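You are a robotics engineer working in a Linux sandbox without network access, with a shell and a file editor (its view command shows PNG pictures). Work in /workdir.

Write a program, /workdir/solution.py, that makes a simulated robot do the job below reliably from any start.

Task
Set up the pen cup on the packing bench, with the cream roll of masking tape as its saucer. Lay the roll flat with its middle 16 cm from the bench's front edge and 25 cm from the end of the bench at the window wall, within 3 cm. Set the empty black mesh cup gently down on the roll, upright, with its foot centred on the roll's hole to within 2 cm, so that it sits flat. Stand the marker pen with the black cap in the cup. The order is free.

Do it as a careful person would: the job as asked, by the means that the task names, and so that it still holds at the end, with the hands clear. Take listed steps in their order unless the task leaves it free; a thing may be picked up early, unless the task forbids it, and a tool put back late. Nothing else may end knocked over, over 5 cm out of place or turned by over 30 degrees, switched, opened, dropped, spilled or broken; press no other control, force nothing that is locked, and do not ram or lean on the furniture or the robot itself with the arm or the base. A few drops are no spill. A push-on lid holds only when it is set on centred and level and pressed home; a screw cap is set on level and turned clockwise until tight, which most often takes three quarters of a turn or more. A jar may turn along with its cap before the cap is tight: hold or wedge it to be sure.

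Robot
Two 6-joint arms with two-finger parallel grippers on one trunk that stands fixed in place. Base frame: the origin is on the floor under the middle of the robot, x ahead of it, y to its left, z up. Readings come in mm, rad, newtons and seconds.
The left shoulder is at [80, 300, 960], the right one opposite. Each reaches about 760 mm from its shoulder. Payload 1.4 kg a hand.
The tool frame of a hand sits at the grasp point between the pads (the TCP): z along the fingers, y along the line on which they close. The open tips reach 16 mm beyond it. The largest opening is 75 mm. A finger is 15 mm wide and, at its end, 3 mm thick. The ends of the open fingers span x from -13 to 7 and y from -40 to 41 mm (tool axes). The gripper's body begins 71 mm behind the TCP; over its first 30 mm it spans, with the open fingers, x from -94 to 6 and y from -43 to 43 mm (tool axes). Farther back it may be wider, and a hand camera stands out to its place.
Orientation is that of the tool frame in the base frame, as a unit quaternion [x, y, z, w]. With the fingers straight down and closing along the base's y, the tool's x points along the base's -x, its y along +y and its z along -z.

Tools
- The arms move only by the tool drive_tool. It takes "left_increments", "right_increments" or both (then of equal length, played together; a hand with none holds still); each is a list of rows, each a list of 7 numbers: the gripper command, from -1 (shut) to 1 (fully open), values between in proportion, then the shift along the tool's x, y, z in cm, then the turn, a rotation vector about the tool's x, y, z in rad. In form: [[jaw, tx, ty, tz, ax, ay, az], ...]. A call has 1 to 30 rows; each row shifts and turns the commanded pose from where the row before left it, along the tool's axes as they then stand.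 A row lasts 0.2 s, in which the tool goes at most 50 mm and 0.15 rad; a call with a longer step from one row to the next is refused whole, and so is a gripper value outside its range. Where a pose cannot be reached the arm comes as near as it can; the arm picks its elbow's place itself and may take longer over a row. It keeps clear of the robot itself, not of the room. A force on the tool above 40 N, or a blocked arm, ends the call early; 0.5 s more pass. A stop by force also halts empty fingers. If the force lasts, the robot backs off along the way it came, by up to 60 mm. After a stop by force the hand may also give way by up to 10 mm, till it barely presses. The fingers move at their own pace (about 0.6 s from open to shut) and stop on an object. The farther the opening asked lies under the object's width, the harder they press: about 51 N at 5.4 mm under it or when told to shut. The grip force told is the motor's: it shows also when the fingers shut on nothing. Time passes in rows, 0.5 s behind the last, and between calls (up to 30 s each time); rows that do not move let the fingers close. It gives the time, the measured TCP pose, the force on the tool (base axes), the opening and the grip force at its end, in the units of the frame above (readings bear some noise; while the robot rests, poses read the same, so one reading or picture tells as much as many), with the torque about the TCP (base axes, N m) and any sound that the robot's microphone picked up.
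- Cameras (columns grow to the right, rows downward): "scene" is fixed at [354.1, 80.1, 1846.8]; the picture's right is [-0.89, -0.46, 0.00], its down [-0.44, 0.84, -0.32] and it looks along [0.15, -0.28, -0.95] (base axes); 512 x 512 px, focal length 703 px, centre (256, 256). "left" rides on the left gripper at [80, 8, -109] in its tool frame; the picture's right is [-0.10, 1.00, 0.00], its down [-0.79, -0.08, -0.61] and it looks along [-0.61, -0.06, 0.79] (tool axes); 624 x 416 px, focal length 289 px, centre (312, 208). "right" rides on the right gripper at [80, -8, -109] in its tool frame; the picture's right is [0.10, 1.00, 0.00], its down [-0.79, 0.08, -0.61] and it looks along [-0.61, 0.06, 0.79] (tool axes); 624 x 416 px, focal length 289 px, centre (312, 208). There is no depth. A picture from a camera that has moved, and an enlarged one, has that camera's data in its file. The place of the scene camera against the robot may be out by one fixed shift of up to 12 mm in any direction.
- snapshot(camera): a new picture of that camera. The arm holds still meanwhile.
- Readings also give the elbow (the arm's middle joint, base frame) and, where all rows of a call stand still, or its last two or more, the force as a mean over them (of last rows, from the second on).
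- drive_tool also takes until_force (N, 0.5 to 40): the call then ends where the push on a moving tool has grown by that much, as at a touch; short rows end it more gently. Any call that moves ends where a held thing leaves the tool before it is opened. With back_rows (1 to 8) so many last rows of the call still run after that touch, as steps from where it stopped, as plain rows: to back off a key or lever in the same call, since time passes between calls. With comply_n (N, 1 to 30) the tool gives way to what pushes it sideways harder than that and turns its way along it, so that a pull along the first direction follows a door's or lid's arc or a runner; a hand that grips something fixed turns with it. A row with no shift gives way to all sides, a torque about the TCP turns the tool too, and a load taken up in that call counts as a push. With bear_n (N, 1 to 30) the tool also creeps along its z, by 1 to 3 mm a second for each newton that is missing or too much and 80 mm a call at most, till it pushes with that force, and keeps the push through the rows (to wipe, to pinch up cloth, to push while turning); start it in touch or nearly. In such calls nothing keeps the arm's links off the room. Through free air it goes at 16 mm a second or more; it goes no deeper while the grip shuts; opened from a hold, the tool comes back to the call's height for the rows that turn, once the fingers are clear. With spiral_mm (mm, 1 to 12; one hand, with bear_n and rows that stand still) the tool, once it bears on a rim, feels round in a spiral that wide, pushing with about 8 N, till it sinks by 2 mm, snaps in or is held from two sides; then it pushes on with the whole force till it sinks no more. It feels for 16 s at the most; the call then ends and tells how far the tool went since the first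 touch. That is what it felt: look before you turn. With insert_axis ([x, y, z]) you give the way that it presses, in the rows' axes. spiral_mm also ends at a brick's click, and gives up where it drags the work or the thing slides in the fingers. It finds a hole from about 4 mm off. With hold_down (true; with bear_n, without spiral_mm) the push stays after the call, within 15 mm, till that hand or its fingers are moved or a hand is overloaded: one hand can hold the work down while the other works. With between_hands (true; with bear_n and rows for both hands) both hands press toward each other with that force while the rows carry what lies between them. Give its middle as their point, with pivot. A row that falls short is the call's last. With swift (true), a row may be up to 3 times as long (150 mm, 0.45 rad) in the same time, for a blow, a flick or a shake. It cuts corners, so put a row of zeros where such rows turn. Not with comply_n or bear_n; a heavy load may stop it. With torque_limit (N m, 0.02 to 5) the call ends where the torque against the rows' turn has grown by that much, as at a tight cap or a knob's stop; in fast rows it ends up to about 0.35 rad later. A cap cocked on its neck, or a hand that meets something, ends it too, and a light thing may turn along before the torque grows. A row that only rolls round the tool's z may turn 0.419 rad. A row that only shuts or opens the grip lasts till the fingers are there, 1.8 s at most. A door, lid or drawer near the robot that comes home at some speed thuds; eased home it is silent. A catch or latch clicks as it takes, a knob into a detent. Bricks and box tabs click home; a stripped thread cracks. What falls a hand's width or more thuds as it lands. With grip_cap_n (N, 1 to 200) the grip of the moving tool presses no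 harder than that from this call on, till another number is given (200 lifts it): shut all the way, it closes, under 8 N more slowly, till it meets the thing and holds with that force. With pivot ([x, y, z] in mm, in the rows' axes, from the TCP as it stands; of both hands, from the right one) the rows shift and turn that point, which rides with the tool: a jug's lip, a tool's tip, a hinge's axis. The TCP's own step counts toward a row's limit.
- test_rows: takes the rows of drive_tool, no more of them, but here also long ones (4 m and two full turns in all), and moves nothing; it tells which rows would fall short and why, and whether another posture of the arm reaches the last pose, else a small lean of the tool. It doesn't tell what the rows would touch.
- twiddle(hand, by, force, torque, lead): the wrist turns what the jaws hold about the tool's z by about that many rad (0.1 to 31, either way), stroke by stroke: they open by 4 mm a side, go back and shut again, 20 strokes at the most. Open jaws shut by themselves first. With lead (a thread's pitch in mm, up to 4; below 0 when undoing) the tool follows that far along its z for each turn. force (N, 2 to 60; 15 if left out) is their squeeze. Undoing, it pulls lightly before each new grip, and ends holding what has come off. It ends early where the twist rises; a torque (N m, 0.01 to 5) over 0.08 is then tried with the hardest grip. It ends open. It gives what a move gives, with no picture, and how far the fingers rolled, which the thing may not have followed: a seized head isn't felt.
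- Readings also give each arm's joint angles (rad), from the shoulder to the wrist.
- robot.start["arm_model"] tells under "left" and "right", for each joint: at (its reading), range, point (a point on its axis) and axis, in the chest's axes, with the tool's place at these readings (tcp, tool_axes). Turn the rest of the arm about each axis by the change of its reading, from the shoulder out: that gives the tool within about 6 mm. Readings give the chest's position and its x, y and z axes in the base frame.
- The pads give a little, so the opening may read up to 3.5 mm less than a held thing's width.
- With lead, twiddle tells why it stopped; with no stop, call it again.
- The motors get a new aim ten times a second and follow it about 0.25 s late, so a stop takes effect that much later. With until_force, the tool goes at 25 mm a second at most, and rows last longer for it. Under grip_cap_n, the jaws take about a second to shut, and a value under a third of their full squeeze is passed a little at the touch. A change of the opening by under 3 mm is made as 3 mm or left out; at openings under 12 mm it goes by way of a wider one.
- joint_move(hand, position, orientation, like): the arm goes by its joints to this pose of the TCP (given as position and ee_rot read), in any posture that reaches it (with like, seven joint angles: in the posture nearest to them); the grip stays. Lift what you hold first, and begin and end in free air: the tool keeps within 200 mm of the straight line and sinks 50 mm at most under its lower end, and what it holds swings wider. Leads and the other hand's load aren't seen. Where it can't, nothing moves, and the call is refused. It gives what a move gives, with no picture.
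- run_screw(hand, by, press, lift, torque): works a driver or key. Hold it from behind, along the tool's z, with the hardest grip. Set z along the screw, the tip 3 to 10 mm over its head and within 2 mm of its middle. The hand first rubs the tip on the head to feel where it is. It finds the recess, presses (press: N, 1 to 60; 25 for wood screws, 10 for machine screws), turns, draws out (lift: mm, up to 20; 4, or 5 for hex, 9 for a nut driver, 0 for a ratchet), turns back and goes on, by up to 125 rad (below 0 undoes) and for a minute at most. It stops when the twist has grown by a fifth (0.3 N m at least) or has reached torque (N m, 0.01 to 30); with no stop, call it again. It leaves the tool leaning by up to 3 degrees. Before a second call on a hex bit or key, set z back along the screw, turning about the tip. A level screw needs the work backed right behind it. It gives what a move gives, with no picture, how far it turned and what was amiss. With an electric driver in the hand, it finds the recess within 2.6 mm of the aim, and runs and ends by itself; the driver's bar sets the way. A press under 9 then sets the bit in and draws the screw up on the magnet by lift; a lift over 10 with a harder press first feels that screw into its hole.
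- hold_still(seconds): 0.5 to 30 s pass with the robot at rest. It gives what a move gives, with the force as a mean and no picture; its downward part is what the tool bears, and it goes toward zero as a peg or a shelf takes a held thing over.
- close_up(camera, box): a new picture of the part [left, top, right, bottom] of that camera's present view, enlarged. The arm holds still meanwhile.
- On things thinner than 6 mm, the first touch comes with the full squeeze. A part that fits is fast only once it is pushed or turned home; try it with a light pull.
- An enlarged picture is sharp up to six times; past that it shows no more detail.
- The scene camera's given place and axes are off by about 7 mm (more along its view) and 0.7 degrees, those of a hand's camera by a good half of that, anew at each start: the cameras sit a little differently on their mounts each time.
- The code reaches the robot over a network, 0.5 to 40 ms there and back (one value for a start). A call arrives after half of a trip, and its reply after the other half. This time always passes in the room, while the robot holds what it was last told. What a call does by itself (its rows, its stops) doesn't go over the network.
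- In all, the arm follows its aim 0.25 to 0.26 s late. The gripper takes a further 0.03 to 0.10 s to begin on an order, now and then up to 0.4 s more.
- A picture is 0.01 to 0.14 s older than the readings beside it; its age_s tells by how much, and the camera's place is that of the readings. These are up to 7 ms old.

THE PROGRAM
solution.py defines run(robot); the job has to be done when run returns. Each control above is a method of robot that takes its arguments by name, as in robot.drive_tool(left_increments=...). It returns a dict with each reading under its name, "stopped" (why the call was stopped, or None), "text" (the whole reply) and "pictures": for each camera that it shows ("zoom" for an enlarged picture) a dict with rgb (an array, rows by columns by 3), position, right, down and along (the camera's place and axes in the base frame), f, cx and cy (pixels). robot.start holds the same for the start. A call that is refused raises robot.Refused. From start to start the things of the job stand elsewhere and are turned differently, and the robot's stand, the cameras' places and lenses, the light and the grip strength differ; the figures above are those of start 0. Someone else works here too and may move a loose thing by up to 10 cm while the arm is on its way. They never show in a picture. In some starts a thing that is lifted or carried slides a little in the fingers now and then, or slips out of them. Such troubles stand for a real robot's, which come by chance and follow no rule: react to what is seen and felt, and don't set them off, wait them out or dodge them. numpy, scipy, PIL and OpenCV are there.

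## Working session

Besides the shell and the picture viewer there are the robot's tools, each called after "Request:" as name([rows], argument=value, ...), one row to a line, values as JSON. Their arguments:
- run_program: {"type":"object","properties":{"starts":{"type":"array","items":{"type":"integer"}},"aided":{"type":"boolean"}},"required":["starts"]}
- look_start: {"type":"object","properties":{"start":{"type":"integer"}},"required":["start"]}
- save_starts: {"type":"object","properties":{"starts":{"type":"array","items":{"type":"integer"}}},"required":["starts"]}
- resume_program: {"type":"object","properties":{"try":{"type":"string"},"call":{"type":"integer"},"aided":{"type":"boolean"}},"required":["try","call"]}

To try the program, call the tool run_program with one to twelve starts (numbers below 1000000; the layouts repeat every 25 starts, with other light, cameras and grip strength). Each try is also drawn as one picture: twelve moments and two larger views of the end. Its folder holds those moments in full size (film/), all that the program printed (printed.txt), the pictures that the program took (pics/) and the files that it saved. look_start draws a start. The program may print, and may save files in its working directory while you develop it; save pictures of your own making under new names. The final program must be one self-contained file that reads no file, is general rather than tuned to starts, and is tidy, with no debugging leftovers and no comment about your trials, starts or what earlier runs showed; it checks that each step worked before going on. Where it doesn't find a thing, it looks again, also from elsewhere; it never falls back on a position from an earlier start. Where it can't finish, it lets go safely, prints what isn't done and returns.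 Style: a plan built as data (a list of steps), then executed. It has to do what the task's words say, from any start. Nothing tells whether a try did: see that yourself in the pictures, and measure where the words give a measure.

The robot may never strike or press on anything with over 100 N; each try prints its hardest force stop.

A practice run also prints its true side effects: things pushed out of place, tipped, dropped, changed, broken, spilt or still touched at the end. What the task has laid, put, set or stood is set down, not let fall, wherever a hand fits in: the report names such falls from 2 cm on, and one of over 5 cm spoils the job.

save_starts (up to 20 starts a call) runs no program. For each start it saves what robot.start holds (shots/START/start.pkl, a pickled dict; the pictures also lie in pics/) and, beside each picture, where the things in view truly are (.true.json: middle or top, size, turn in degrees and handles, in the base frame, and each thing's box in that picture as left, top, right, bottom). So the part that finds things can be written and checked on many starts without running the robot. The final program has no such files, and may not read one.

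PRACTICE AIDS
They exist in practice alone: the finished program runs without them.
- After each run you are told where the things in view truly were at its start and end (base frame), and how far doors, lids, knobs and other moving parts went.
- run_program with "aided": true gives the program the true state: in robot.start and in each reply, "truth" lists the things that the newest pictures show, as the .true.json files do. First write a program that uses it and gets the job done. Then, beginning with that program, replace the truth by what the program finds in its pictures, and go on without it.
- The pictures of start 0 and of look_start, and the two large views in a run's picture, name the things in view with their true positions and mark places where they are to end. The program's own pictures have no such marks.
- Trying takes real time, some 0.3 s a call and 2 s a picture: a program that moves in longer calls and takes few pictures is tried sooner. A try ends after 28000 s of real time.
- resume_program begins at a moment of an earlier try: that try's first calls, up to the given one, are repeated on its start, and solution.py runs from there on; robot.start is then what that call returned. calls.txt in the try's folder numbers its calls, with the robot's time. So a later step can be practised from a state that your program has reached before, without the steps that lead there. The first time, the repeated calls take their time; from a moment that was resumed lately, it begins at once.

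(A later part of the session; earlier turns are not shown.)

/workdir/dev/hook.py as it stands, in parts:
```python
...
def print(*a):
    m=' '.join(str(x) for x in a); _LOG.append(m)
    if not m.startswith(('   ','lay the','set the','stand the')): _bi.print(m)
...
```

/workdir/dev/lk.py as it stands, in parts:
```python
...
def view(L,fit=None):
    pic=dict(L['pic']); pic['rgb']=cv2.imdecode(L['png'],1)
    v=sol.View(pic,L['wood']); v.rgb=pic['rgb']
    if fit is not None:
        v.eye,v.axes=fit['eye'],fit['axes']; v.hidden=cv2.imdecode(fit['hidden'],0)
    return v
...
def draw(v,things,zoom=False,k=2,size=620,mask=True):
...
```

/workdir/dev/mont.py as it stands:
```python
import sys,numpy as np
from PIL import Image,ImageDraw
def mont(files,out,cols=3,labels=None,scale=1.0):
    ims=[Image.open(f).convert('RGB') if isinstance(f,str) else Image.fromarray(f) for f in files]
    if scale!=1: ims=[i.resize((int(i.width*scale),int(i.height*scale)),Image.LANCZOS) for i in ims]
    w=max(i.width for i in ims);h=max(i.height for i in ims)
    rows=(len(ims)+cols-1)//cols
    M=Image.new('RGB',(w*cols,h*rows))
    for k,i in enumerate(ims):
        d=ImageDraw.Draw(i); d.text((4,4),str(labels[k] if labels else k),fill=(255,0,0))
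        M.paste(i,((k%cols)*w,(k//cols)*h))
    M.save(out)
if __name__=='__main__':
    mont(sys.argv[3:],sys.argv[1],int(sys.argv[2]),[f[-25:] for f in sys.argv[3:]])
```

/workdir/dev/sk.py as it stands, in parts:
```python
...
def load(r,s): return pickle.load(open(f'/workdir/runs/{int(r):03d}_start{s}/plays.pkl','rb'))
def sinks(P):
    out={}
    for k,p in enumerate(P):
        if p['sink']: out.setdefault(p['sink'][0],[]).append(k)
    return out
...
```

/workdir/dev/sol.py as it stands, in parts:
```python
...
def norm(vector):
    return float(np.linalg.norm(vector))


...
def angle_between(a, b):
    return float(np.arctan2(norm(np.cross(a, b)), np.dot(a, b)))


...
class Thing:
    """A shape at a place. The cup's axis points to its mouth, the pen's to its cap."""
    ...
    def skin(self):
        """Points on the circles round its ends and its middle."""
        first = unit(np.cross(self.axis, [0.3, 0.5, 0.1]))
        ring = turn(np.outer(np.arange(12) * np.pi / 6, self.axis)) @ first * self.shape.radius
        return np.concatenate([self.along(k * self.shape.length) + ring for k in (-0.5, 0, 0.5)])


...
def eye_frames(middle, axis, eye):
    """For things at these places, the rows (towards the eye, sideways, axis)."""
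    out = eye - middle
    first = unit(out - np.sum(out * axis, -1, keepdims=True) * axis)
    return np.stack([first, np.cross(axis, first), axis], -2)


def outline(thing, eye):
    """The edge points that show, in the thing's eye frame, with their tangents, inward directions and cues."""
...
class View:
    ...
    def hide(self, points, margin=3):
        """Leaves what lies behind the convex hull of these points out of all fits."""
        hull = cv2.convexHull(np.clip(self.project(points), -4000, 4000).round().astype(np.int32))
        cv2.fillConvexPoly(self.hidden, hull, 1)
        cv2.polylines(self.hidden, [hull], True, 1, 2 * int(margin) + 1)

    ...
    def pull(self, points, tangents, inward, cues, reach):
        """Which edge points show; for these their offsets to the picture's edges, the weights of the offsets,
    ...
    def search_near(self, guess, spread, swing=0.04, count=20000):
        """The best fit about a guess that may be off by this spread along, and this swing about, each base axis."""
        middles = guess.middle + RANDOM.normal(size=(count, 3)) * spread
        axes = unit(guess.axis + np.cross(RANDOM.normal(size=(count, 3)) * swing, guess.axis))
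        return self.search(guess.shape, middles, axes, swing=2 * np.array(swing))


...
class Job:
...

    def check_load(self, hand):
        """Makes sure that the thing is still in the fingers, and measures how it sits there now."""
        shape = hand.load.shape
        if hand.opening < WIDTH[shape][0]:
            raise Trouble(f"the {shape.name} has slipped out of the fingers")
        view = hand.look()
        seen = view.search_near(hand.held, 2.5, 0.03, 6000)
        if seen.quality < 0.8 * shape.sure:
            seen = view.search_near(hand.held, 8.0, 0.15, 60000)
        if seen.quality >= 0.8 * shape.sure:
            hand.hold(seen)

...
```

View /workdir/view/a.png

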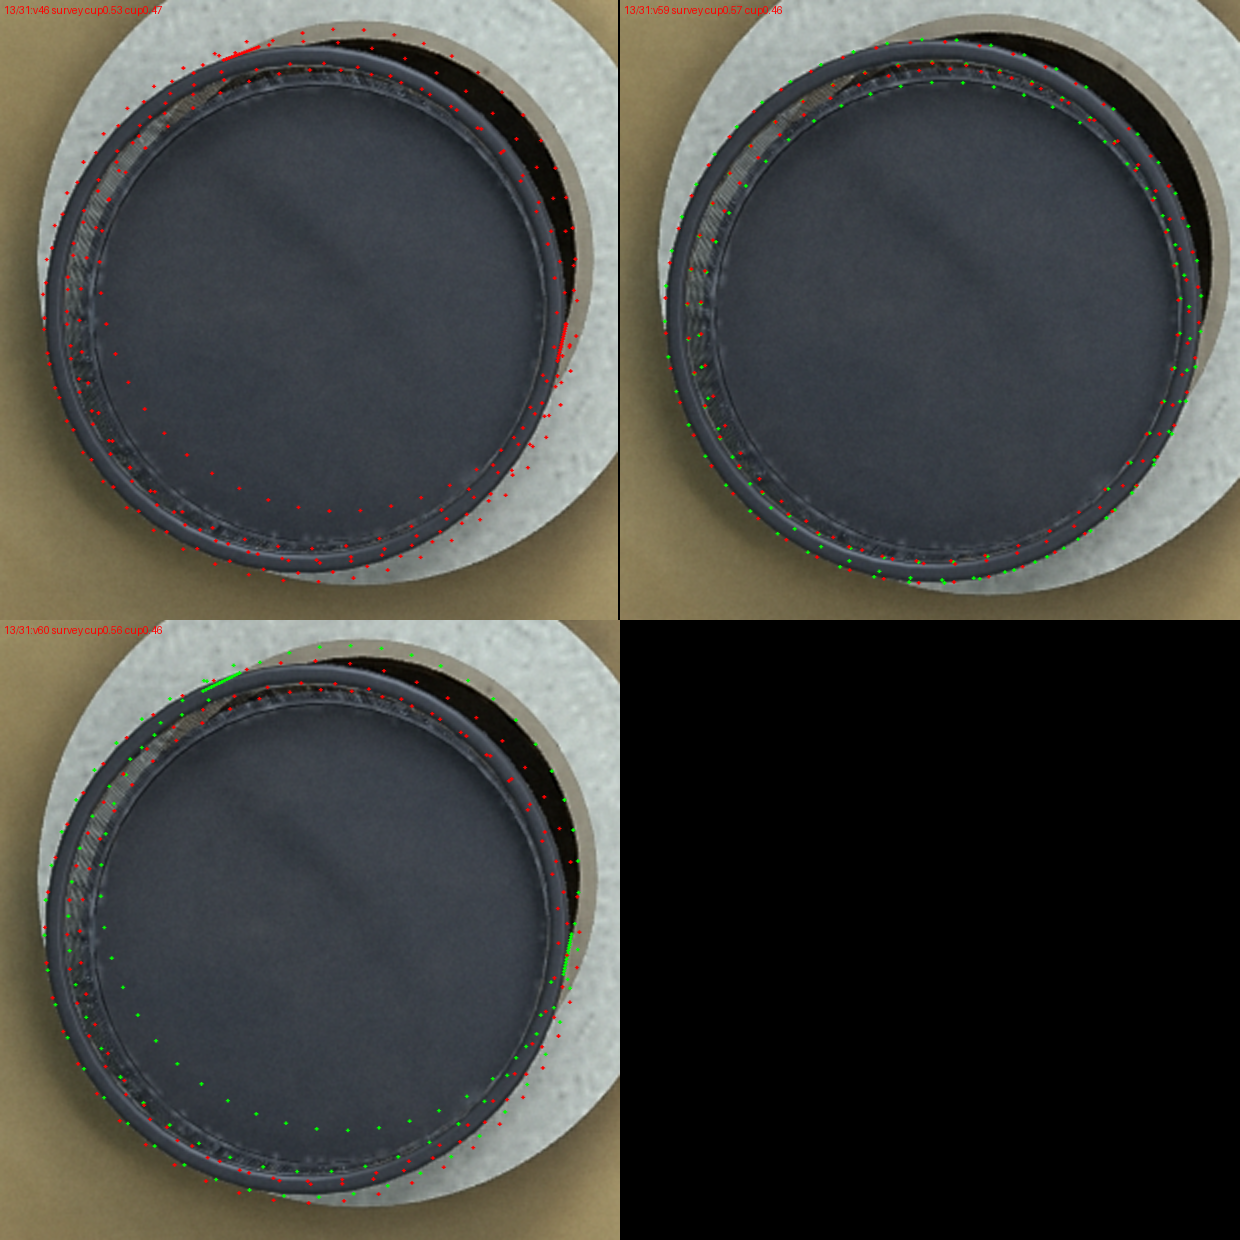

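```bash
cd /workdir && cat > dev/ev3.py <<'EOF'
"""re-run the cup part of seek_in_scene on recorded close-ups; per-edge match rates vs view angle"""
import sys,glob,pickle,numpy as np
sys.path.insert(0,'/workdir/dev')
import sol,lk
from multiprocessing import Pool
np.set_printoptions(precision=1,suppress=True,linewidth=200)
def job(d):
    Ls=pickle.load(open(d+'/looks.pkl','rb')); out=[]; seen=set()
    for i,L in enumerate(Ls):
        if L['tag']=='survey' and L['pic']['f']>1000 and L['fits'] and L['fits'][0]['shape']=='cup' and L['truth']:
            T=L['truth']['cup']; key=(tuple(T['centre']),L['truth']['pen']['centre'][2]>900)
            if key in seen or T['tilt']>1: continue
            seen.add(key)
            f=L['fits'][0]; v=lk.view(L,f); g=sol.Thing(sol.CUP,f['guess'][0],sol.UP)
            a=v.search_near(g,(1.5,1.5,5),np.array(sol.LEVEL),2000)
            p,t,inw,c=sol.outline(a,v.eye); fr=sol.eye_frames(a.middle,a.axis,v.eye)
            r=v.pull(a.middle+p@fr,t@fr,inw@fr,c,3)
            if r is None: continue
            seen_,off,w,_=r; ok=w*(np.abs(off)<2.2); p=p[seen_]; c=c[seen_]
            rad=np.hypot(p[:,0],p[:,1])
            grp={'outer':(p[:,2]>40)&(rad>40)&(c==sol.DARK),'inner':(p[:,2]>40)&(rad<39),'foot':(p[:,2]<-39)&(c==sol.DARK),'flank':c==sol.MESH}
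            out.append((np.degrees(sol.angle_between(v.eye-a.middle,sol.UP)),d.split('/')[-1],i,key[1],T['centre'][2],a.quality,{k:(int(m.sum()),round(float(ok[m].mean()),2)) for k,m in grp.items() if m.any()}))
    return out
if __name__=='__main__':
    ds=[d for r in sys.argv[1:] for d in sorted(glob.glob(f'/workdir/runs/{int(r):03d}_*'))]
    with Pool(2) as p: R=[x for r in p.map(job,ds) for x in r]
    R.sort(key=lambda r:r[0])
    for r in R[:34]: print(f"{r[0]:.1f}",*r[1:5],f"q{r[5]:.2f}",r[6])
    print(len(R),R[-1][0])
EOF
time python3 dev/ev3.py 10 11 12 13
```

```text
1.3 013_start31 75 True 924.0 q0.42 {'outer': (48, 0.52), 'inner': (45, 0.36), 'foot': (49, 0.4)}
1.4 013_start31 45 False 924.0 q0.47 {'outer': (48, 0.75), 'inner': (45, 0.33), 'foot': (49, 0.3)}
1.8 013_start31 91 True 924.0 q0.46 {'outer': (48, 0.77), 'inner': (45, 0.31), 'foot': (49, 0.31)}
8.0 013_start31 7 False 899.0 q0.74 {'outer': (31, 1.0), 'inner': (28, 0.9), 'foot': (48, 0.82), 'flank': (30, 0.2)}
8.7 010_start12 62 True 924.0 q0.57 {'outer': (30, 0.8), 'inner': (29, 0.58), 'foot': (48, 0.57), 'flank': (30, 0.33)}
8.7 010_start12 46 False 924.0 q0.62 {'outer': (30, 0.93), 'inner': (29, 0.67), 'foot': (48, 0.59), 'flank': (30, 0.29)}
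8.9 012_start1 34 False 924.0 q0.67 {'outer': (30, 1.0), 'inner': (28, 0.81), 'foot': (48, 0.7), 'flank': (30, 0.17)}
8.9 012_start1 50 True 924.0 q0.66 {'outer': (30, 0.87), 'inner': (28, 0.83), 'foot': (48, 0.7), 'flank': (30, 0.22)}
9.0 010_start12 31 False 924.0 q0.73 {'outer': (30, 0.88), 'inner': (29, 0.74), 'foot': (48, 0.66), 'flank': (30, 0.67)}
9.3 012_start3 55 True 924.0 q0.59 {'outer': (31, 0.87), 'inner': (29, 0.66), 'foot': (48, 0.63), 'flank': (30, 0.16)}
9.3 012_start3 39 False 924.0 q0.61 {'outer': (31, 0.97), 'inner': (29, 0.76), 'foot': (48, 0.62), 'flank': (30, 0.08)}
10.7 011_start17 31 False 924.0 q0.68 {'outer': (30, 1.0), 'inner': (29, 0.86), 'foot': (48, 0.69), 'flank': (30, 0.14)}
10.8 011_start17 57 True 924.0 q0.69 {'outer': (30, 1.0), 'inner': (29, 0.86), 'foot': (48, 0.69), 'flank': (30, 0.21)}
11.1 011_start18 54 False 924.0 q0.69 {'outer': (30, 1.0), 'inner': (29, 0.89), 'foot': (48, 0.72), 'flank': (30, 0.14)}
11.1 011_start18 70 True 924.0 q0.62 {'outer': (30, 0.9), 'inner': (29, 0.71), 'foot': (48, 0.67), 'flank': (30, 0.16)}
11.5 011_start18 39 False 924.0 q0.70 {'outer': (30, 1.0), 'inner': (28, 0.91), 'foot': (49, 0.73), 'flank': (30, 0.15)}
11.7 011_start23 31 False 924.0 q0.63 {'outer': (30, 0.93), 'inner': (28, 0.75), 'foot': (48, 0.56), 'flank': (30, 0.32)}
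11.7 011_start23 47 True 924.0 q0.57 {'outer': (30, 0.83), 'inner': (28, 0.68), 'foot': (48, 0.54), 'flank': (30, 0.26)}
13.3 011_start7 31 False 924.0 q0.68 {'outer': (30, 0.97), 'inner': (29, 0.74), 'foot': (49, 0.64), 'flank': (30, 0.42)}
13.3 011_start7 47 True 924.0 q0.65 {'outer': (30, 0.84), 'inner': (29, 0.69), 'foot': (49, 0.64), 'flank': (30, 0.42)}
14.1 013_start43 41 False 924.0 q0.70 {'outer': (30, 1.0), 'inner': (28, 0.91), 'foot': (48, 0.55), 'flank': (30, 0.46)}
14.1 013_start43 57 True 924.0 q0.63 {'outer': (30, 0.9), 'inner': (28, 0.8), 'foot': (48, 0.48), 'flank': (30, 0.43)}
14.6 011_start24 49 True 924.0 q0.55 {'outer': (31, 0.78), 'inner': (28, 0.73), 'foot': (48, 0.46), 'flank': (30, 0.3)}
14.6 011_start24 33 False 924.0 q0.63 {'outer': (31, 0.94), 'inner': (28, 0.8), 'foot': (48, 0.53), 'flank': (30, 0.31)}
14.9 011_start23 7 False 899.0 q0.80 {'outer': (31, 0.97), 'inner': (28, 0.91), 'foot': (48, 0.74), 'flank': (30, 0.57)}
15.1 013_start43 7 False 899.0 q0.77 {'outer': (30, 1.0), 'inner': (29, 0.93), 'foot': (48, 0.68), 'flank': (30, 0.5)}
15.1 013_start35 43 False 924.0 q0.72 {'outer': (31, 1.0), 'inner': (28, 0.94), 'foot': (48, 0.56), 'flank': (30, 0.49)}
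15.1 013_start35 56 True 924.0 q0.66 {'outer': (31, 0.9), 'inner': (28, 0.79), 'foot': (48, 0.54), 'flank': (30, 0.46)}
15.3 011_start17 7 False 899.0 q0.82 {'outer': (31, 1.0), 'inner': (28, 0.93), 'foot': (48, 0.86), 'flank': (30, 0.46)}
15.5 012_start0 31 False 924.0 q0.77 {'outer': (31, 1.0), 'inner': (28, 0.93), 'foot': (48, 0.68), 'flank': (30, 0.53)}
15.5 012_start0 44 True 924.0 q0.71 {'outer': (31, 0.9), 'inner': (28, 0.84), 'foot': (48, 0.61), 'flank': (30, 0.53)}
15.6 010_start2 31 False 924.0 q0.90 {'outer': (31, 0.94), 'inner': (28, 0.93), 'foot': (48, 0.87), 'flank': (30, 0.87)}
15.6 010_start2 44 True 924.0 q0.80 {'outer': (30, 0.87), 'inner': (28, 0.76), 'foot': (48, 0.79), 'flank': (30, 0.8)}
15.6 012_start3 7 False 899.0 q0.85 {'outer': (31, 0.97), 'inner': (29, 0.93), 'foot': (48, 0.87), 'flank': (30, 0.6)}
114 31.57655021898562
real	0m9.805s
user	0m14.531s
sys	0m0.935s
```

```bash
cd /workdir && cat dev/sk.py dev/cp.py; python3 dev/cp.py 13; python3 dev/cp.py 12; python3 dev/cp.py 11
```

```text
import sys,pickle,glob,numpy as np
np.set_printoptions(precision=1,suppress=True,linewidth=220)
def load(r,s): return pickle.load(open(f'/workdir/runs/{int(r):03d}_start{s}/plays.pkl','rb'))
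def sinks(P):
    out={}
    for k,p in enumerate(P):
        if p['sink']: out.setdefault(p['sink'][0],[]).append(k)
    return out
if __name__=='__main__':
    P=load(*sys.argv[1:3]); want=[int(x) for x in sys.argv[3:]]
    for n,ks in sinks(P).items():
        if want and n not in want: continue
        tgt=P[ks[0]]['sink'][1]; ld=P[ks[0]]['load']
        print('sink',n,P[ks[0]]['hand'],ld,len(ks))
        if not want: continue
        for k in range(ks[0]-3,ks[-1]+2):
            p,o=P[k],P[k-1]
            print('  ','*' if k in ks else ' ',p['n'],'daim',p['aim']-o['aim'],'dread',p['read']-o['read'],'miss',p['pose']-tgt,'lag',p['read']-p['aim'],'F',p['force'],p['truth'].get(ld) if ld else '')
import sys,glob; sys.path.insert(0,'/workdir/dev')
from sk import *
for r in sys.argv[1:]:
  for d in sorted(glob.glob(f'/workdir/runs/{int(r):03d}_start*'),key=lambda d:int(d.split('start')[-1])):
    P=pickle.load(open(d+'/plays.pkl','rb'))
    for n,ks in sinks(P).items():
        if P[ks[0]]['load']!='cup' or not P[0]['truth']: continue
        f=lambda k:"(%d,%d,%d)t%d"%(*(np.subtract(P[k]['truth']['cup'][0],P[k]['truth']['roll'][0])-[0,0,62]),P[k]['truth']['cup'][1])
        k=ks[-1]
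        print(d.split('/')[-1],'tilt %.0f'%np.degrees(np.arccos(-P[k]['readR'][2,2])),'pre',f(ks[0]-1),' '.join(f(j) for j in ks[-3:]),'miss',P[k]['pose']-P[k]['sink'][1],'open',f(k+1),P[k+1]['read']-P[k]['read'],'up',f(k+2))
013_start28 tilt 65 pre (8,-6,28)t0 (12,-2,1)t2 (13,-1,1)t2 (13,-1,1)t2 miss [2.3 2.1 3.9] open (15,-1,0)t0 [ 0.1 -0.2  0.1] up (15,-1,0)t0
013_start31 tilt 58 pre (4,-1,27)t1 (7,0,0)t3 (9,1,0)t4 (9,1,0)t4 miss [1.6 1.9 3.6] open (11,2,0)t1 [ 0.3 -0.3  0. ] up (12,2,0)t0
013_start31 tilt 72 pre (7,-4,20)t6 (12,-1,1)t10 (11,-1,1)t11 (5,-2,1)t9 miss [ 5.7  4.9 12.8] open (7,-3,1)t7 [ 0.1 -0.3 -0.2] up (12,-5,0)t0
013_start31 tilt 78 pre (11,5,24)t8 (14,2,2)t10 (15,1,2)t10 (15,1,2)t10 miss [ 0.9 -1.5  3.9] open (12,0,1)t13 [0.1 0.  0.1] up (-21,2,-14)t70
013_start35 tilt 44 pre (9,-4,29)t1 (11,-4,0)t1 (13,-4,0)t1 (13,-4,0)t1 miss [2.6 0.6 6.6] open (14,-4,0)t0 [0.9 0.2 2.5] up (14,-4,0)t0
013_start36 tilt 56 pre (8,2,31)t1 (11,4,0)t2 (13,5,0)t3 (13,5,0)t3 miss [3.1 2.5 4.3] open (15,5,0)t1 [0.  0.1 0. ] up (16,5,0)t0
013_start36 tilt 41 pre (5,-1,27)t1 (7,1,0)t1 (10,1,0)t1 (10,1,0)t1 miss [2.6 0.9 6. ] open (11,2,0)t0 [ 0.2 -0.1  0.1] up (11,2,0)t0
013_start41 tilt 54 pre (9,-3,28)t2 (13,0,1)t1 (16,1,1)t2 (16,1,1)t2 miss [3.2 1.5 3.6] open (17,1,0)t0 [-0.3 -0.4  0. ] up (17,1,0)t0
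013_start42 tilt 39 pre (7,-3,25)t1 (9,0,0)t1 (10,1,0)t2 (10,1,0)t2 miss [2.5 1.4 5.6] open (11,1,0)t0 [0.  0.1 0.2] up (11,1,0)t0
013_start43 tilt 38 pre (9,0,28)t1 (13,2,0)t1 (14,2,0)t1 (14,2,0)t1 miss [5.1 1.5 5. ] open (15,2,0)t0 [ 0.  -0.4  0. ] up (15,2,0)t0
013_start46 tilt 42 pre (10,-7,31)t0 (11,-7,0)t0 (12,-7,0)t1 (12,-7,0)t1 miss [2.5 0.5 6.1] open (13,-7,0)t0 [-0.2  0.3  0. ] up (13,-7,0)t0
013_start47 tilt 53 pre (11,-7,30)t1 (11,-6,0)t1 (13,-5,0)t2 (13,-5,0)t2 miss [0.9 1.  5.1] open (15,-6,0)t0 [0. 0. 0.] up (15,-6,0)t0
013_start48 tilt 46 pre (11,-3,29)t2 (16,1,0)t2 (17,1,0)t3 (17,1,1)t3 miss [3.8 3.  4.1] open (20,2,0)t0 [-0.3 -0.1 -1.2] up (20,2,0)t0
013_start48 tilt 39 pre (7,-2,32)t0 (10,1,0)t1 (12,2,0)t1 (12,2,0)t1 miss [3.6 2.  3.7] open (13,2,0)t0 [0.2 0.2 0.1] up (13,2,0)t0
012_start0 tilt 47 pre (12,-5,27)t1 (13,-3,0)t1 (14,-3,0)t1 (14,-2,0)t1 miss [1.9 1.6 1. ] open (15,-3,0)t0 [0.4 0.1 1.8] up (15,-3,0)t0
012_start1 tilt 46 pre (13,-1,31)t1 (12,-1,4)t1 (12,0,1)t1 (13,0,0)t1 miss [ 0.2  0.9 -0.4] open (14,0,0)t0 [ 0.2 -0.2 -0.1] up (14,0,0)t0
012_start3 tilt 60 pre (12,-2,29)t1 (12,-1,9)t1 (11,-1,4)t1 (11,-1,4)t1 miss [-0.4  0.5  0.6] open (11,0,0)t0 [0.9 0.3 1.4] up (11,0,0)t0
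012_start4 tilt 55 pre (11,0,28)t1 (13,1,6)t1 (13,1,3)t1 (13,1,1)t1 miss [ 0.3 -0.1 -1. ] open (13,0,0)t0 [0.6 0.8 0.8] up (13,0,0)t0
012_start5 tilt 62 pre (11,6,31)t0 (11,6,6)t0 (10,5,0)t1 (10,5,0)t1 miss [-0.7 -0.1  0.6] open (11,5,0)t0 [0.7 0.3 1.2] up (11,5,0)t0
012_start9 tilt 59 pre (8,4,32)t1 (8,3,15)t2 (8,3,10)t2 (8,3,2)t1 miss [-0.5 -0.3  0.2] open (9,3,0)t0 [ 0.6 -0.1  1. ] up (9,3,0)t0
012_start16 tilt 52 pre (12,-6,31)t1 (13,-6,8)t1 (13,-6,7)t1 (13,-6,3)t1 miss [-1.5  0.6  0.5] open (13,-7,0)t0 [ 0.2 -0.4 -0.1] up (13,-7,0)t0
012_start21 tilt 42 pre (13,-5,26)t1 (14,-7,1)t0 (15,-6,0)t1 (16,-5,1)t1 miss [ 2.8 -0.6  1.4] open (16,-5,0)t0 [-0.2  0.5  0.3] up (16,-5,0)t0
012_start21 tilt 42 pre (6,-1,28)t1 (9,1,9)t0 (9,1,3)t0 (9,1,0)t0 miss [0.5 0.4 0.7] open (9,1,0)t0 [-0.1  0.1  0. ] up (9,1,0)t0
011_start7 tilt 69 pre (10,3,31)t1 (11,4,0)t0 (11,4,0)t0 (12,4,0)t0 miss [0.5 1.1 1. ] open (12,5,0)t0 [1.3 0.6 1.6] up (12,5,0)t0
011_start16 tilt 52 pre (12,-6,29)t2 (12,-6,7)t2 (13,-6,5)t2 (13,-6,2)t2 miss [-0.   0.1  0. ] open (13,-7,0)t0 [0.8 0.7 0.6] up (13,-7,0)t0
011_start17 tilt 38 pre (8,0,27)t0 (9,0,0)t0 (10,1,0)t0 (10,1,0)t1 miss [0.9 0.9 0.6] open (11,0,0)t0 [ 0.2 -0.4  0.3] up (11,0,0)t0
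011_start18 tilt 43 pre (12,2,32)t1 (13,2,1)t1 (14,3,1)t1 (15,3,1)t1 miss [2.  1.2 0.5] open (16,3,0)t0 [ 0.4 -1.1 -0.2] up (16,3,0)t0
011_start18 tilt 36 pre (8,1,31)t0 (8,1,3)t0 (8,1,1)t0 (8,1,0)t0 miss [ 0.1 -0.9  0.4] open (8,1,0)t0 [-0.4  0.7 -0.7] up (8,1,0)t0
011_start19 tilt 59 pre (11,-2,29)t1 (10,-1,7)t1 (11,0,3)t1 (11,0,1)t1 miss [ 0.4  0.7 -0.2] open (11,3,0)t0 [0.3 0.1 0.4] up (11,3,0)t0
011_start20 tilt 39 pre (9,-3,28)t0 (10,-3,10)t1 (10,-3,1)t1 (11,-2,0)t0 miss [1.3 1.2 0.7] open (11,-2,0)t0 [ 0.1 -0.4 -0.3] up (11,-2,0)t0
011_start21 tilt 42 pre (13,-6,32)t0 (13,-5,1)t0 (14,-5,0)t0 (15,-4,0)t1 miss [1.6 1.4 1.5] open (15,-4,0)t0 [0.7 0.2 0.4] up (15,-4,0)t0
011_start21 tilt 42 pre (7,0,28)t1 (7,2,2)t0 (7,2,2)t0 (7,2,0)t0 miss [-0.5  0.7  0.3] open (7,2,0)t0 [2.1 1.9 1.4] up (7,2,0)t0
011_start22 tilt 51 pre (13,-7,26)t1 (12,-8,1)t1 (12,-8,0)t1 (14,-7,0)t1 miss [0.5 0.3 0.2] open (14,-7,0)t0 [1.6 0.7 5.4] up (14,-7,0)t0
011_start22 tilt 41 pre (7,3,31)t0 (6,2,4)t2 (6,2,2)t1 (7,2,1)t0 miss [-0.1  0.1  0.6] open (7,3,0)t0 [ 0.  -0.2  0.1] up (7,3,0)t0
011_start23 tilt 44 pre (13,-3,29)t1 (12,-1,5)t1 (12,-1,4)t1 (11,-2,1)t1 miss [-1.1 -0.3 -0.9] open (14,0,0)t0 [1.5 0.7 0.5] up (14,0,0)t0
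011_start24 tilt 58 pre (10,3,32)t1 (9,1,4)t1 (9,1,4)t1 (10,2,0)t1 miss [ 0.8 -0.1 -1.5] open (11,2,0)t0 [1.3 1.4 1.6] up (11,2,0)t0
```

```bash
cd /workdir && cat > dev/ov.py <<'EOF'
"""pictures taken with the cup held over the roll: can the roll be fitted there?"""
import sys,glob,pickle,numpy as np
sys.path.insert(0,'/workdir/dev')
import sol,lk
from mont import mont
np.set_printoptions(precision=1,suppress=True,linewidth=200)
ims=[];labs=[];E=[]
for r in sys.argv[1:]:
  for d in sorted(glob.glob(f'/workdir/runs/{int(r):03d}_*')):
    Ls=pickle.load(open(d+'/looks.pkl','rb'))
    for i,L in enumerate(Ls):
        T=L['truth']
        if L['tag']=='check_load' and L['fits'] and L['fits'][0]['shape']=='cup' and T and np.linalg.norm(np.subtract(T['cup']['centre'],T['roll']['centre'])[:2])<25:
            f=max(L['fits'],key=lambda f:f['q']); v=lk.view(L,f); cup=sol.Thing(sol.CUP,f['middle'],f['axis'])
            v.hide(cup.skin(),2)
            rel=np.subtract(T['roll']['centre'],T['cup']['centre'])
            g=sol.Thing(sol.ROLL,cup.middle+rel+np.random.normal(size=3)*3,sol.UP)
            roll=v.search_near(g,5.0,0.02,6000)
            e=roll.middle-cup.middle-rel; E.append(e)
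            print(d.split('/')[-1],i,f"cup q{f['q']:.2f} roll q{roll.quality:.2f} s{roll.share:.2f} err",e,'tilt',np.degrees([roll.tilt,cup.tilt]),T['cup']['tilt'])
            ims.append(lk.draw(v,[(cup,(0,255,0)),(roll,(255,0,0))],False,size=460)); labs.append(d.split('/')[-1])
print(np.mean(E,0),np.std(E,0))
mont(ims[:12],'/workdir/view/a.png',3,labs[:12])
EOF
python3 dev/ov.py 13 12
```

```text
013_start28 28 cup q0.88 roll q0.00 s0.00 err [2.7 8.5 8.9] tilt [0.3 0.5] 0
013_start31 42 cup q0.86 roll q0.00 s0.00 err [-2.5  8.4 -4.3] tilt [3.2 0.5] 1
013_start31 86 cup q0.72 roll q0.00 s0.00 err [-9.1 -1.5 -3.4] tilt [2.4 2.1] 6
013_start31 88 cup q0.79 roll q0.00 s0.00 err [15.8  1.6  0.2] tilt [1.4 0.1] 6
013_start31 103 cup q0.76 roll q0.00 s0.00 err [ -1.4 -17.4  17. ] tilt [0.8 8.4] 1
013_start31 105 cup q0.75 roll q0.00 s0.00 err [ 6.1 -6.1 13.7] tilt [1.8 0.7] 8
013_start35 40 cup q0.92 roll q0.00 s0.00 err [ 4.9  3.7 -1.2] tilt [1.9 0.1] 1
013_start36 28 cup q0.86 roll q0.00 s0.00 err [ 9.9 -0.3  3.4] tilt [1.2 0.7] 1
013_start36 40 cup q0.89 roll q0.25 s0.10 err [ 2.5  2.5 -4.5] tilt [2.6 1.3] 1
013_start36 42 cup q0.91 roll q0.29 s0.12 err [ 0.6 -1.   1.9] tilt [1.4 0.7] 1
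013_start41 29 cup q0.88 roll q0.00 s0.00 err [3.6 3.4 3. ] tilt [1.1 0.7] 2
013_start42 28 cup q0.90 roll q0.27 s0.11 err [ 2.3  2.5 -1.5] tilt [2.  0.7] 1
013_start43 38 cup q0.85 roll q0.27 s0.11 err [0.3 2.2 1.3] tilt [1.6 3.1] 3
013_start46 29 cup q0.85 roll q0.35 s0.14 err [1.3 1.9 0.8] tilt [1.1 0.3] 0
013_start47 40 cup q0.91 roll q0.00 s0.00 err [-2.1 -0.1  8. ] tilt [1.7 0.1] 1
013_start48 31 cup q0.90 roll q0.25 s0.11 err [-0.5  3.6 -1.2] tilt [2.5 0.4] 2
013_start48 41 cup q0.95 roll q0.29 s0.12 err [1.3 0.4 1.5] tilt [2.  3.5] 3
013_start48 43 cup q0.85 roll q0.31 s0.12 err [-0.7 -0.9  2.6] tilt [2.6 0.2] 0
012_start0 28 cup q0.87 roll q0.00 s0.00 err [ 7.5  5.  -0.3] tilt [1.5 0.3] 1
012_start1 31 cup q0.85 roll q0.00 s0.00 err [16.6  5.1 -4.3] tilt [2.9 0.4] 1
012_start16 28 cup q0.91 roll q0.00 s0.00 err [0.6 3.7 1.8] tilt [0.2 0.1] 1
012_start21 29 cup q0.85 roll q0.26 s0.13 err [-1.5 -1.1  4.1] tilt [1.8 0.3] 1
012_start21 39 cup q0.95 roll q0.31 s0.12 err [-1.8 -1.   3.4] tilt [2.5 0.6] 1
012_start21 41 cup q0.91 roll q0.25 s0.10 err [-3.3 -2.   6.8] tilt [1.7 0.7] 1
012_start3 36 cup q0.78 roll q0.00 s0.00 err [ 4.2  9.4 12.9] tilt [0.8 0.6] 1
012_start4 29 cup q0.91 roll q0.00 s0.00 err [-1.6 -4.4 11. ] tilt [2.4 0.7] 1
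012_start5 30 cup q0.90 roll q0.00 s0.00 err [-4.9 15.3  1.1] tilt [0.6 0.5] 0
012_start9 34 cup q0.87 roll q0.00 s0.00 err [ 4.4 -2.2 -0.9] tilt [2.7 0.4] 1
[2.  1.4 2.9] [5.5 5.7 5.5]
```

View /workdir/view/a.png

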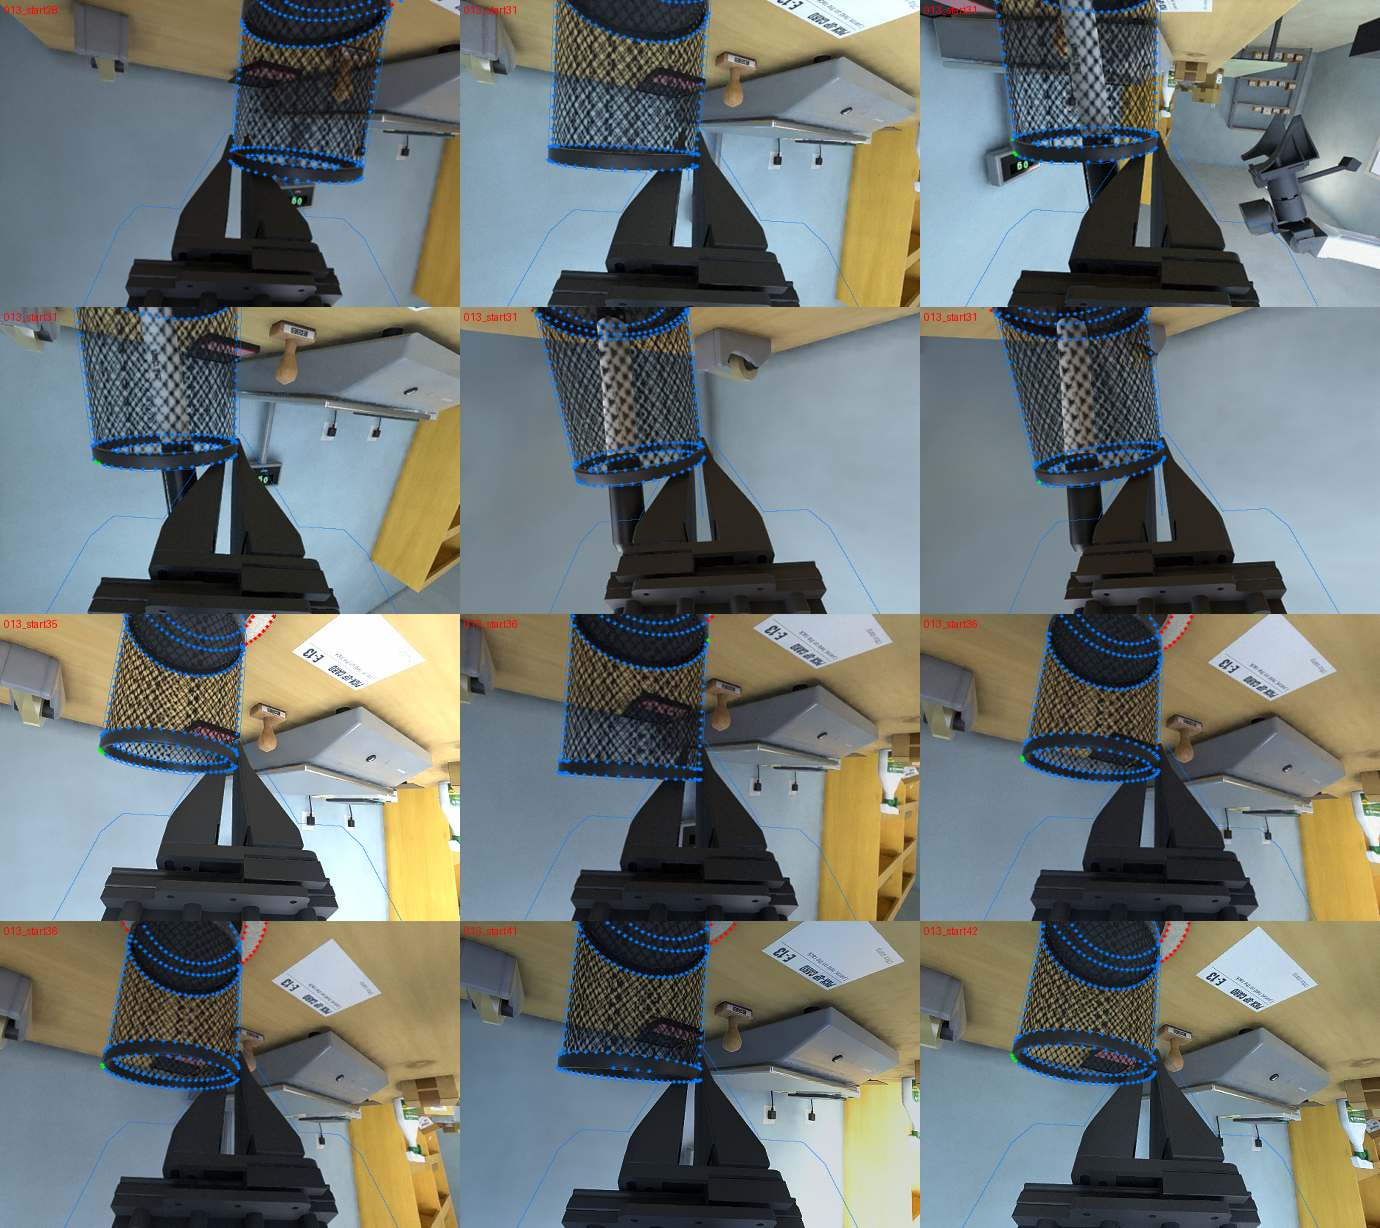

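```bash
cd /workdir && cat > dev/pp.py <<'EOF'
import sys,glob; sys.path.insert(0,'/workdir/dev')
from sk import *
what=sys.argv[1]
for r in sys.argv[2:]:
  for d in sorted(glob.glob(f'/workdir/runs/{int(r):03d}_start*'),key=lambda d:int(d.split('start')[-1])):
    P=pickle.load(open(d+'/plays.pkl','rb'))
    for n,ks in sinks(P).items():
        if P[ks[0]]['load']!=what or not P[0]['truth']: continue
        k=ks[-1]; T=lambda j,n:np.array(P[j]['truth'][n][0])
        m=lambda j:P[j]['pose'][2]-P[k]['sink'][1][2]
        e=min(k+3,len(P)-1)
        print(d.split('/')[-1],'z',' '.join(f"{T(j,what)[2]:.0f}@{m(j):.1f}" for j in range(k-4,k+1)),'| open',T(k+1,what)[2],'t',P[k]['truth'][what][1],P[e]['truth'][what][1],'xy',(T(k,what)-T(k-4,what))[:2],'cup moved',(T(k,'cup')-T(ks[0],'cup'))[:2],(T(e,'cup')-T(k,'cup'))[:2])
EOF
python3 dev/pp.py pen 11 12 13; python3 dev/pp.py roll 12 13 | cut -c1-120
```

```text
011_start7 z 953@8.6 948@3.7 946@1.7 946@2.0 946@1.5 | open 946.0 t 87 86 xy [ 1. -1.] cup moved [0. 0.] [0. 0.]
011_start16 z 867@10.7 861@4.2 860@2.9 859@2.7 859@2.3 | open 859.0 t 15 18 xy [ 1. -1.] cup moved [0. 0.] [0. 0.]
011_start16 z 868@10.5 863@5.6 860@2.0 859@0.9 859@0.8 | open 859.0 t 15 18 xy [-2. -1.] cup moved [0. 0.] [0. 0.]
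011_start16 z 886@30.6 875@19.2 861@5.3 860@4.7 860@3.7 | open 859.0 t 4 0 xy [ 0. -1.] cup moved [0. 0.] [0. 0.]
011_start16 z 982@35.8 968@22.7 957@11.7 950@4.2 947@0.7 | open 946.0 t 81 78 xy [-1.  1.] cup moved [0. 0.] [0. 0.]
011_start17 z 947@9.4 947@9.0 947@8.6 947@8.4 947@8.0 | open 946.0 t 90 90 xy [2. 1.] cup moved [2. 1.] [0. 0.]
011_start18 z 966@21.4 953@8.9 947@2.9 947@2.4 947@2.4 | open 946.0 t 87 88 xy [1. 0.] cup moved [1. 0.] [0. 0.]
011_start19 z 956@11.6 948@3.9 947@2.4 946@2.1 947@2.0 | open 946.0 t 85 85 xy [ 3. -1.] cup moved [0. 0.] [0. 0.]
011_start20 z 963@19.5 952@8.0 947@3.0 947@2.8 947@2.5 | open 946.0 t 83 81 xy [1. 1.] cup moved [0. 0.] [0. 0.]
011_start22 z 955@9.7 949@3.5 947@1.6 947@1.7 947@1.4 | open 946.0 t 79 77 xy [2. 1.] cup moved [1. 0.] [0. 0.]
011_start23 z 953@8.6 948@3.7 946@1.9 946@1.9 946@1.7 | open 946.0 t 81 78 xy [3. 0.] cup moved [0. 0.] [0. 0.]
011_start24 z 949@3.0 947@1.0 947@0.8 947@0.8 947@1.0 | open 946.0 t 79 77 xy [3. 1.] cup moved [0. 0.] [0. 0.]
012_start0 z 965@22.7 953@10.9 947@4.2 947@3.9 947@3.7 | open 946.0 t 79 75 xy [1. 1.] cup moved [0. 0.] [0. 0.]
012_start1 z 966@22.6 955@10.9 947@3.6 947@3.4 947@3.1 | open 947.0 t 82 80 xy [3. 0.] cup moved [0. 0.] [0. 0.]
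012_start3 z 964@21.2 953@9.5 946@3.6 946@3.4 947@3.1 | open 946.0 t 78 77 xy [3. 1.] cup moved [0. 0.] [0. 0.]
012_start4 z 947@5.5 947@5.4 947@5.2 947@5.1 947@5.1 | open 947.0 t 81 79 xy [1. 1.] cup moved [2. 1.] [0. 0.]
012_start5 z 964@21.3 952@10.1 946@3.9 946@3.6 946@3.7 | open 945.0 t 85 86 xy [ 2. -1.] cup moved [0. 0.] [0. 0.]
012_start9 z 953@8.9 948@3.8 946@1.5 946@1.8 946@1.4 | open 945.0 t 76 73 xy [1. 0.] cup moved [0. 0.] [0. 0.]
012_start16 z 947@6.3 947@6.1 947@5.8 947@5.6 947@5.5 | open 947.0 t 83 84 xy [2. 1.] cup moved [2. 1.] [0. 0.]
012_start21 z 946@5.7 946@5.5 946@5.2 946@5.4 946@5.1 | open 945.0 t 82 85 xy [0. 0.] cup moved [0. 0.] [-1.  0.]
013_start28 z 964@26.1 952@14.6 947@8.5 947@8.2 947@8.9 | open 947.0 t 80 80 xy [2. 1.] cup moved [0. 0.] [0. 0.]
013_start31 z 957@16.2 948@7.2 947@5.7 947@5.4 947@5.5 | open 946.0 t 88 88 xy [3. 2.] cup moved [0. 0.] [0. 0.]
013_start35 z 964@27.6 952@15.0 947@9.5 947@9.4 947@9.9 | open 947.0 t 82 81 xy [1. 1.] cup moved [0. 0.] [0. 0.]
013_start36 z 963@25.7 950@12.3 947@9.3 947@9.1 947@9.3 | open 947.0 t 81 79 xy [3. 1.] cup moved [1. 0.] [0. 0.]
013_start41 z 961@25.5 951@14.9 947@10.9 947@10.8 947@11.1 | open 947.0 t 81 81 xy [5. 2.] cup moved [3. 1.] [0. 0.]
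013_start42 z 968@29.5 957@17.7 947@7.6 947@7.4 947@7.6 | open 946.0 t 78 74 xy [0. 1.] cup moved [0. 0.] [1. 0.]
013_start43 z 972@38.2 958@24.4 947@13.4 946@12.6 946@12.9 | open 946.0 t 83 80 xy [ 1. -1.] cup moved [0. 0.] [0. 0.]
013_start46 z 973@38.0 959@24.2 949@13.4 947@11.2 947@11.7 | open 947.0 t 80 80 xy [ 2. -1.] cup moved [0. 0.] [0. 0.]
013_start47 z 962@24.9 950@12.9 947@9.5 947@9.3 947@9.6 | open 946.0 t 83 86 xy [3. 1.] cup moved [0. 0.] [0. 0.]
013_start48 z 963@25.2 951@13.0 946@8.9 946@8.6 946@8.8 | open 946.0 t 85 83 xy [ 3. -2.] cup moved [0. 0.] [0. 0.]
012_start0 z 871@10.5 865@4.2 863@2.0 863@1.9 863@1.9 | open 862.0 t 0 0 xy [1. 0.] cup moved [0. 0.] [0. 0.]
012_start1 z 869@8.7 865@4.5 863@2.4 863@2.2 863@2.0 | open 862.0 t 0 0 xy [2. 2.] cup moved [0. 0.] [0. 0.]
012_start4 z 865@3.6 863@1.3 863@1.1 863@1.1 863@1.0 | open 862.0 t 1 0 xy [1. 1.] cup moved [0. 0.] [0. 0.]
012_start5 z 881@21.2 870@10.1 864@4.2 863@3.2 863@3.1 | open 862.0 t 1 0 xy [1. 1.] cup moved [0. 0.] [0. 0.]
012_start9 z 867@6.7 864@3.0 863@1.8 863@1.7 863@1.5 | open 862.0 t 0 0 xy [2. 1.] cup moved [0. 0.] [0. 0.]
012_start16 z 866@4.1 863@1.4 863@1.2 863@1.2 863@1.0 | open 862.0 t 1 0 xy [1. 3.] cup moved [0. 0.] [0. 0.]
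012_start21 z 865@2.8 863@1.3 863@1.1 863@1.2 863@1.2 | open 862.0 t 1 0 xy [3. 2.] cup moved [0. 0.] [0. 0.]
013_start28 z 882@26.4 869@13.9 863@6.7 863@6.9 863@7.1 | open 862.0 t 0 0 xy [2. 1.] cup moved [0. 0.] [0. 0.]
013_start31 z 867@10.8 863@7.2 863@6.8 863@6.4 863@6.9 | open 862.0 t 0 0 xy [2. 1.] cup moved [0. 0.] [0. 0.]
013_start35 z 885@29.3 874@18.5 863@7.4 863@7.1 863@7.1 | open 862.0 t 0 0 xy [2. 1.] cup moved [0. 0.] [0. 0.]
013_start36 z 872@15.8 863@7.0 863@6.8 863@6.4 863@6.9 | open 862.0 t 0 0 xy [2. 2.] cup moved [0. 0.] [0. 0.]
013_start41 z 871@14.7 863@7.1 863@6.0 863@5.9 863@6.2 | open 862.0 t 1 0 xy [2. 1.] cup moved [0. 0.] [0. 0.]
013_start42 z 872@15.7 863@6.4 863@5.8 863@5.6 863@5.8 | open 862.0 t 0 0 xy [0. 0.] cup moved [0. 0.] [0. 0.]
013_start43 z 873@15.7 863@6.0 863@6.0 863@6.0 863@6.0 | open 862.0 t 1 0 xy [2. 1.] cup moved [0. 0.] [0. 0.]
013_start46 z 871@14.4 863@6.5 863@6.5 864@7.0 864@7.0 | open 862.0 t 1 0 xy [4. 3.] cup moved [0. 0.] [0. 0.]
013_start47 z 887@31.5 879@23.1 864@8.4 864@8.5 864@8.7 | open 862.0 t 2 0 xy [1. 1.] cup moved [0. 0.] [0. 0.]
013_start48 z 870@12.8 863@5.2 863@5.0 863@4.5 863@4.8 | open 862.0 t 0 0 xy [1. 0.] cup moved [0. 0.] [0. 0.]
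```

```bash
cd /workdir && cat dev/ev.py | head -50; cp -r src src_013; python3 dev/ev2.py 10 11 12 13 | tail -32
```

```text
"""re-fit recorded hand-camera looks; error vs truth in raw camera frame, scatter within each approach"""
import sys,glob,pickle,numpy as np,cv2,importlib
sys.path.insert(0,'/workdir/dev')
import sol,lk
from multiprocessing import Pool
np.set_printoptions(precision=1,suppress=True,linewidth=200)
def raw(L,v,t):
    A=np.array([L['pic'][k] for k in('right','down','along')]).T; R=A@v.axes.T
    return np.array(L['pic']['position'])+R@(t.middle-v.eye),R@t.axis
def seqs(d,name):
    Ls=pickle.load(open(d+'/looks.pkl','rb')); out=[];cur=[]
    for i,L in enumerate(Ls):
        if L['tag']=='survey':
            if len(cur)>2: out.append(cur)
            cur=[]
        elif abs(L['pic']['f']-289)<2 and L['fits'] and L['fits'][0]['shape']==name and L['fits'][0]['guess'] is not None and L['truth']: cur.append((i,L))
    return out
def job(a):
    d,name=a; res=[]
    for s in seqs(d,name):
        rows=[]
        for i,L in s:
            f=L['fits'][0]; v=lk.view(L,f); g=sol.Thing(lk.SH[name],*f['guess']); T=L['truth'][name]
            if f['tag']=='check_load':
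                if rows and rows[-1][-1]=='check_load': break
                fit=v.search_near(g,2.5,0.03,6000)
            else:
                if rows and rows[-1][-1]=='check_load': break
                sp=[18.,4.,2.5][min(len(rows),2)]
                fit=v.search_near(g,(sp,sp,min(sp,7)),(0.004,0.004,0.04) if name=='pen' else [0.03,0.015][len(rows)>0])
            p,ax=raw(L,v,fit); rows.append((i,p-T['centre'],ax,fit.quality,T['tilt'],f['tag']))
        if len(rows)>=3: res.append((d.split('/')[-1],rows))
    return res
if __name__=='__main__':
    name=sys.argv[1]; ds=[d for r in sys.argv[2:] for d in sorted(glob.glob(f'/workdir/runs/{int(r):03d}_*'))]
    with Pool(2) as p: R=[x for r in p.map(job,[(d,name) for d in ds]) for x in r]
    E=[];A=[];Q=[]
    for d,rows in R:
        e=np.array([r[1] for r in rows[-3:]]); m=np.median(e,0); ax=np.array([r[2] for r in rows if r[-1]!='check_load']); ma=np.median(ax,0)
        for r in rows[-3:]:
            de=np.linalg.norm(r[1]-m); da=np.degrees(np.linalg.norm((r[2]-ma)[:2])) if r[-1]!='check_load' else 0
            E.append(de); Q.append(r[3])
            if da: A.append(da)
            if de>4 or da>2.2 or r[3]<0.6: print(d,'v',r[0],r[-1],r[1]-m,f"{da:.1f}deg q{r[3]:.2f}")
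    print(len(E),'pos',np.percentile(E,[50,80,95,100]),'ang',np.percentile(A,[50,80,95,100]),'q',(100*np.percentile(Q,[0,5,20,50])))
011_start18 54 0 False [0.6 0.5] dz -3 q0.67 | free tilt 0.7 q0.73 z924.0
011_start18 70 0 True [-0.3  0.3] dz -3 q0.62 | free tilt 0.7 q0.66 z924.0
011_start20 46 0 True [-0.2  0.3] dz -3 q0.69 | free tilt 0.3 q0.70 z924.0
011_start22 48 0 False [1.3 0.2] dz 1 q0.65 | free tilt 2.1 q0.74 z924.0
011_start22 64 0 True [0.6 0.4] dz 2 q0.62 | free tilt 1.4 q0.70 z924.0
011_start23 31 0 False [0.3 0.3] dz -2 q0.63 | free tilt 0.3 q0.64 z924.0
011_start23 47 0 True [0.4 0.3] dz -2 q0.56 | free tilt 0.4 q0.57 z924.0
011_start24 33 0 False [-0.6  0.2] dz 1 q0.62 | free tilt 0.9 q0.66 z924.0
011_start24 49 0 True [-0.6  0.3] dz 2 q0.57 | free tilt 1.4 q0.61 z924.0
011_start7 31 0 False [ 1.  -0.6] dz -5 q0.70 | free tilt 0.1 q0.68 z924.0
011_start7 47 0 True [ 1.1 -0.6] dz -5 q0.64 | free tilt 0.4 q0.62 z924.0
012_start1 34 0 False [-0.9 -0.4] dz -3 q0.68 | free tilt 0.1 q0.68 z924.0
012_start1 50 0 True [-0.5 -0.2] dz -2 q0.64 | free tilt 0.1 q0.64 z924.0
012_start16 47 0 True [-0.1  0.6] dz 3 q0.66 | free tilt 0.6 q0.70 z924.0
012_start3 39 0 False [0.3 0.3] dz -1 q0.62 | free tilt 0.6 q0.61 z924.0
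012_start3 55 0 True [0.4 0.3] dz -1 q0.60 | free tilt 0.8 q0.64 z924.0
013_start28 31 0 False [-0.5  1.4] dz -3 q0.70 | free tilt 1.2 q0.77 z924.0
013_start28 46 0 True [-0.3  1.4] dz -3 q0.64 | free tilt 1.0 q0.73 z924.0
013_start31 45 0 False [ 0.2 -0.6] dz -6 q0.51 | free tilt 1.7 q0.55 z924.0
013_start31 75 0 True [-0.6  0.6] dz 15 q0.42 | free tilt 6.0 q0.57 z924.0
013_start31 91 0 True [0.2 0.8] dz -1 q0.47 | free tilt 1.6 q0.54 z924.0
013_start35 56 0 True [-1.2 -0.8] dz 0 q0.68 | free tilt 0.6 q0.70 z924.0
013_start36 31 0 False [ 0.2 -0.2] dz 10 q0.65 | free tilt 2.0 q0.71 z924.0
013_start36 45 0 False [-0.3  0.2] dz 11 q0.67 | free tilt 2.0 q0.70 z924.0
013_start36 61 0 True [-0.4  0.5] dz 10 q0.64 | free tilt 2.0 q0.69 z924.0
013_start41 45 0 True [-1.7 -1.3] dz -1 q0.62 | free tilt 0.9 q0.71 z924.0
013_start42 44 0 True [-1.   0.2] dz -2 q0.68 | free tilt 0.7 q0.71 z924.0
013_start43 41 0 False [ 1.2 -0.4] dz -6 q0.70 | free tilt 1.0 q0.73 z924.0
013_start43 57 0 True [ 1.5 -0.5] dz -8 q0.63 | free tilt 0.9 q0.69 z924.0
013_start47 7 0 False [-0.7  0.6] dz -2 q0.64 | free tilt 1.0 q0.68 z899.0
013_start48 60 0 True [-1.1  0.8] dz -6 q0.64 | free tilt 0.5 q0.69 z924.0
115 77 mean [-0.1  0.1] sd [0.7 0.6] dz [-13.5  -4.8  -1.4   3.3  14.9] q [42.4 62.  73.3] tilt [0.6 1.4 6. ]
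```

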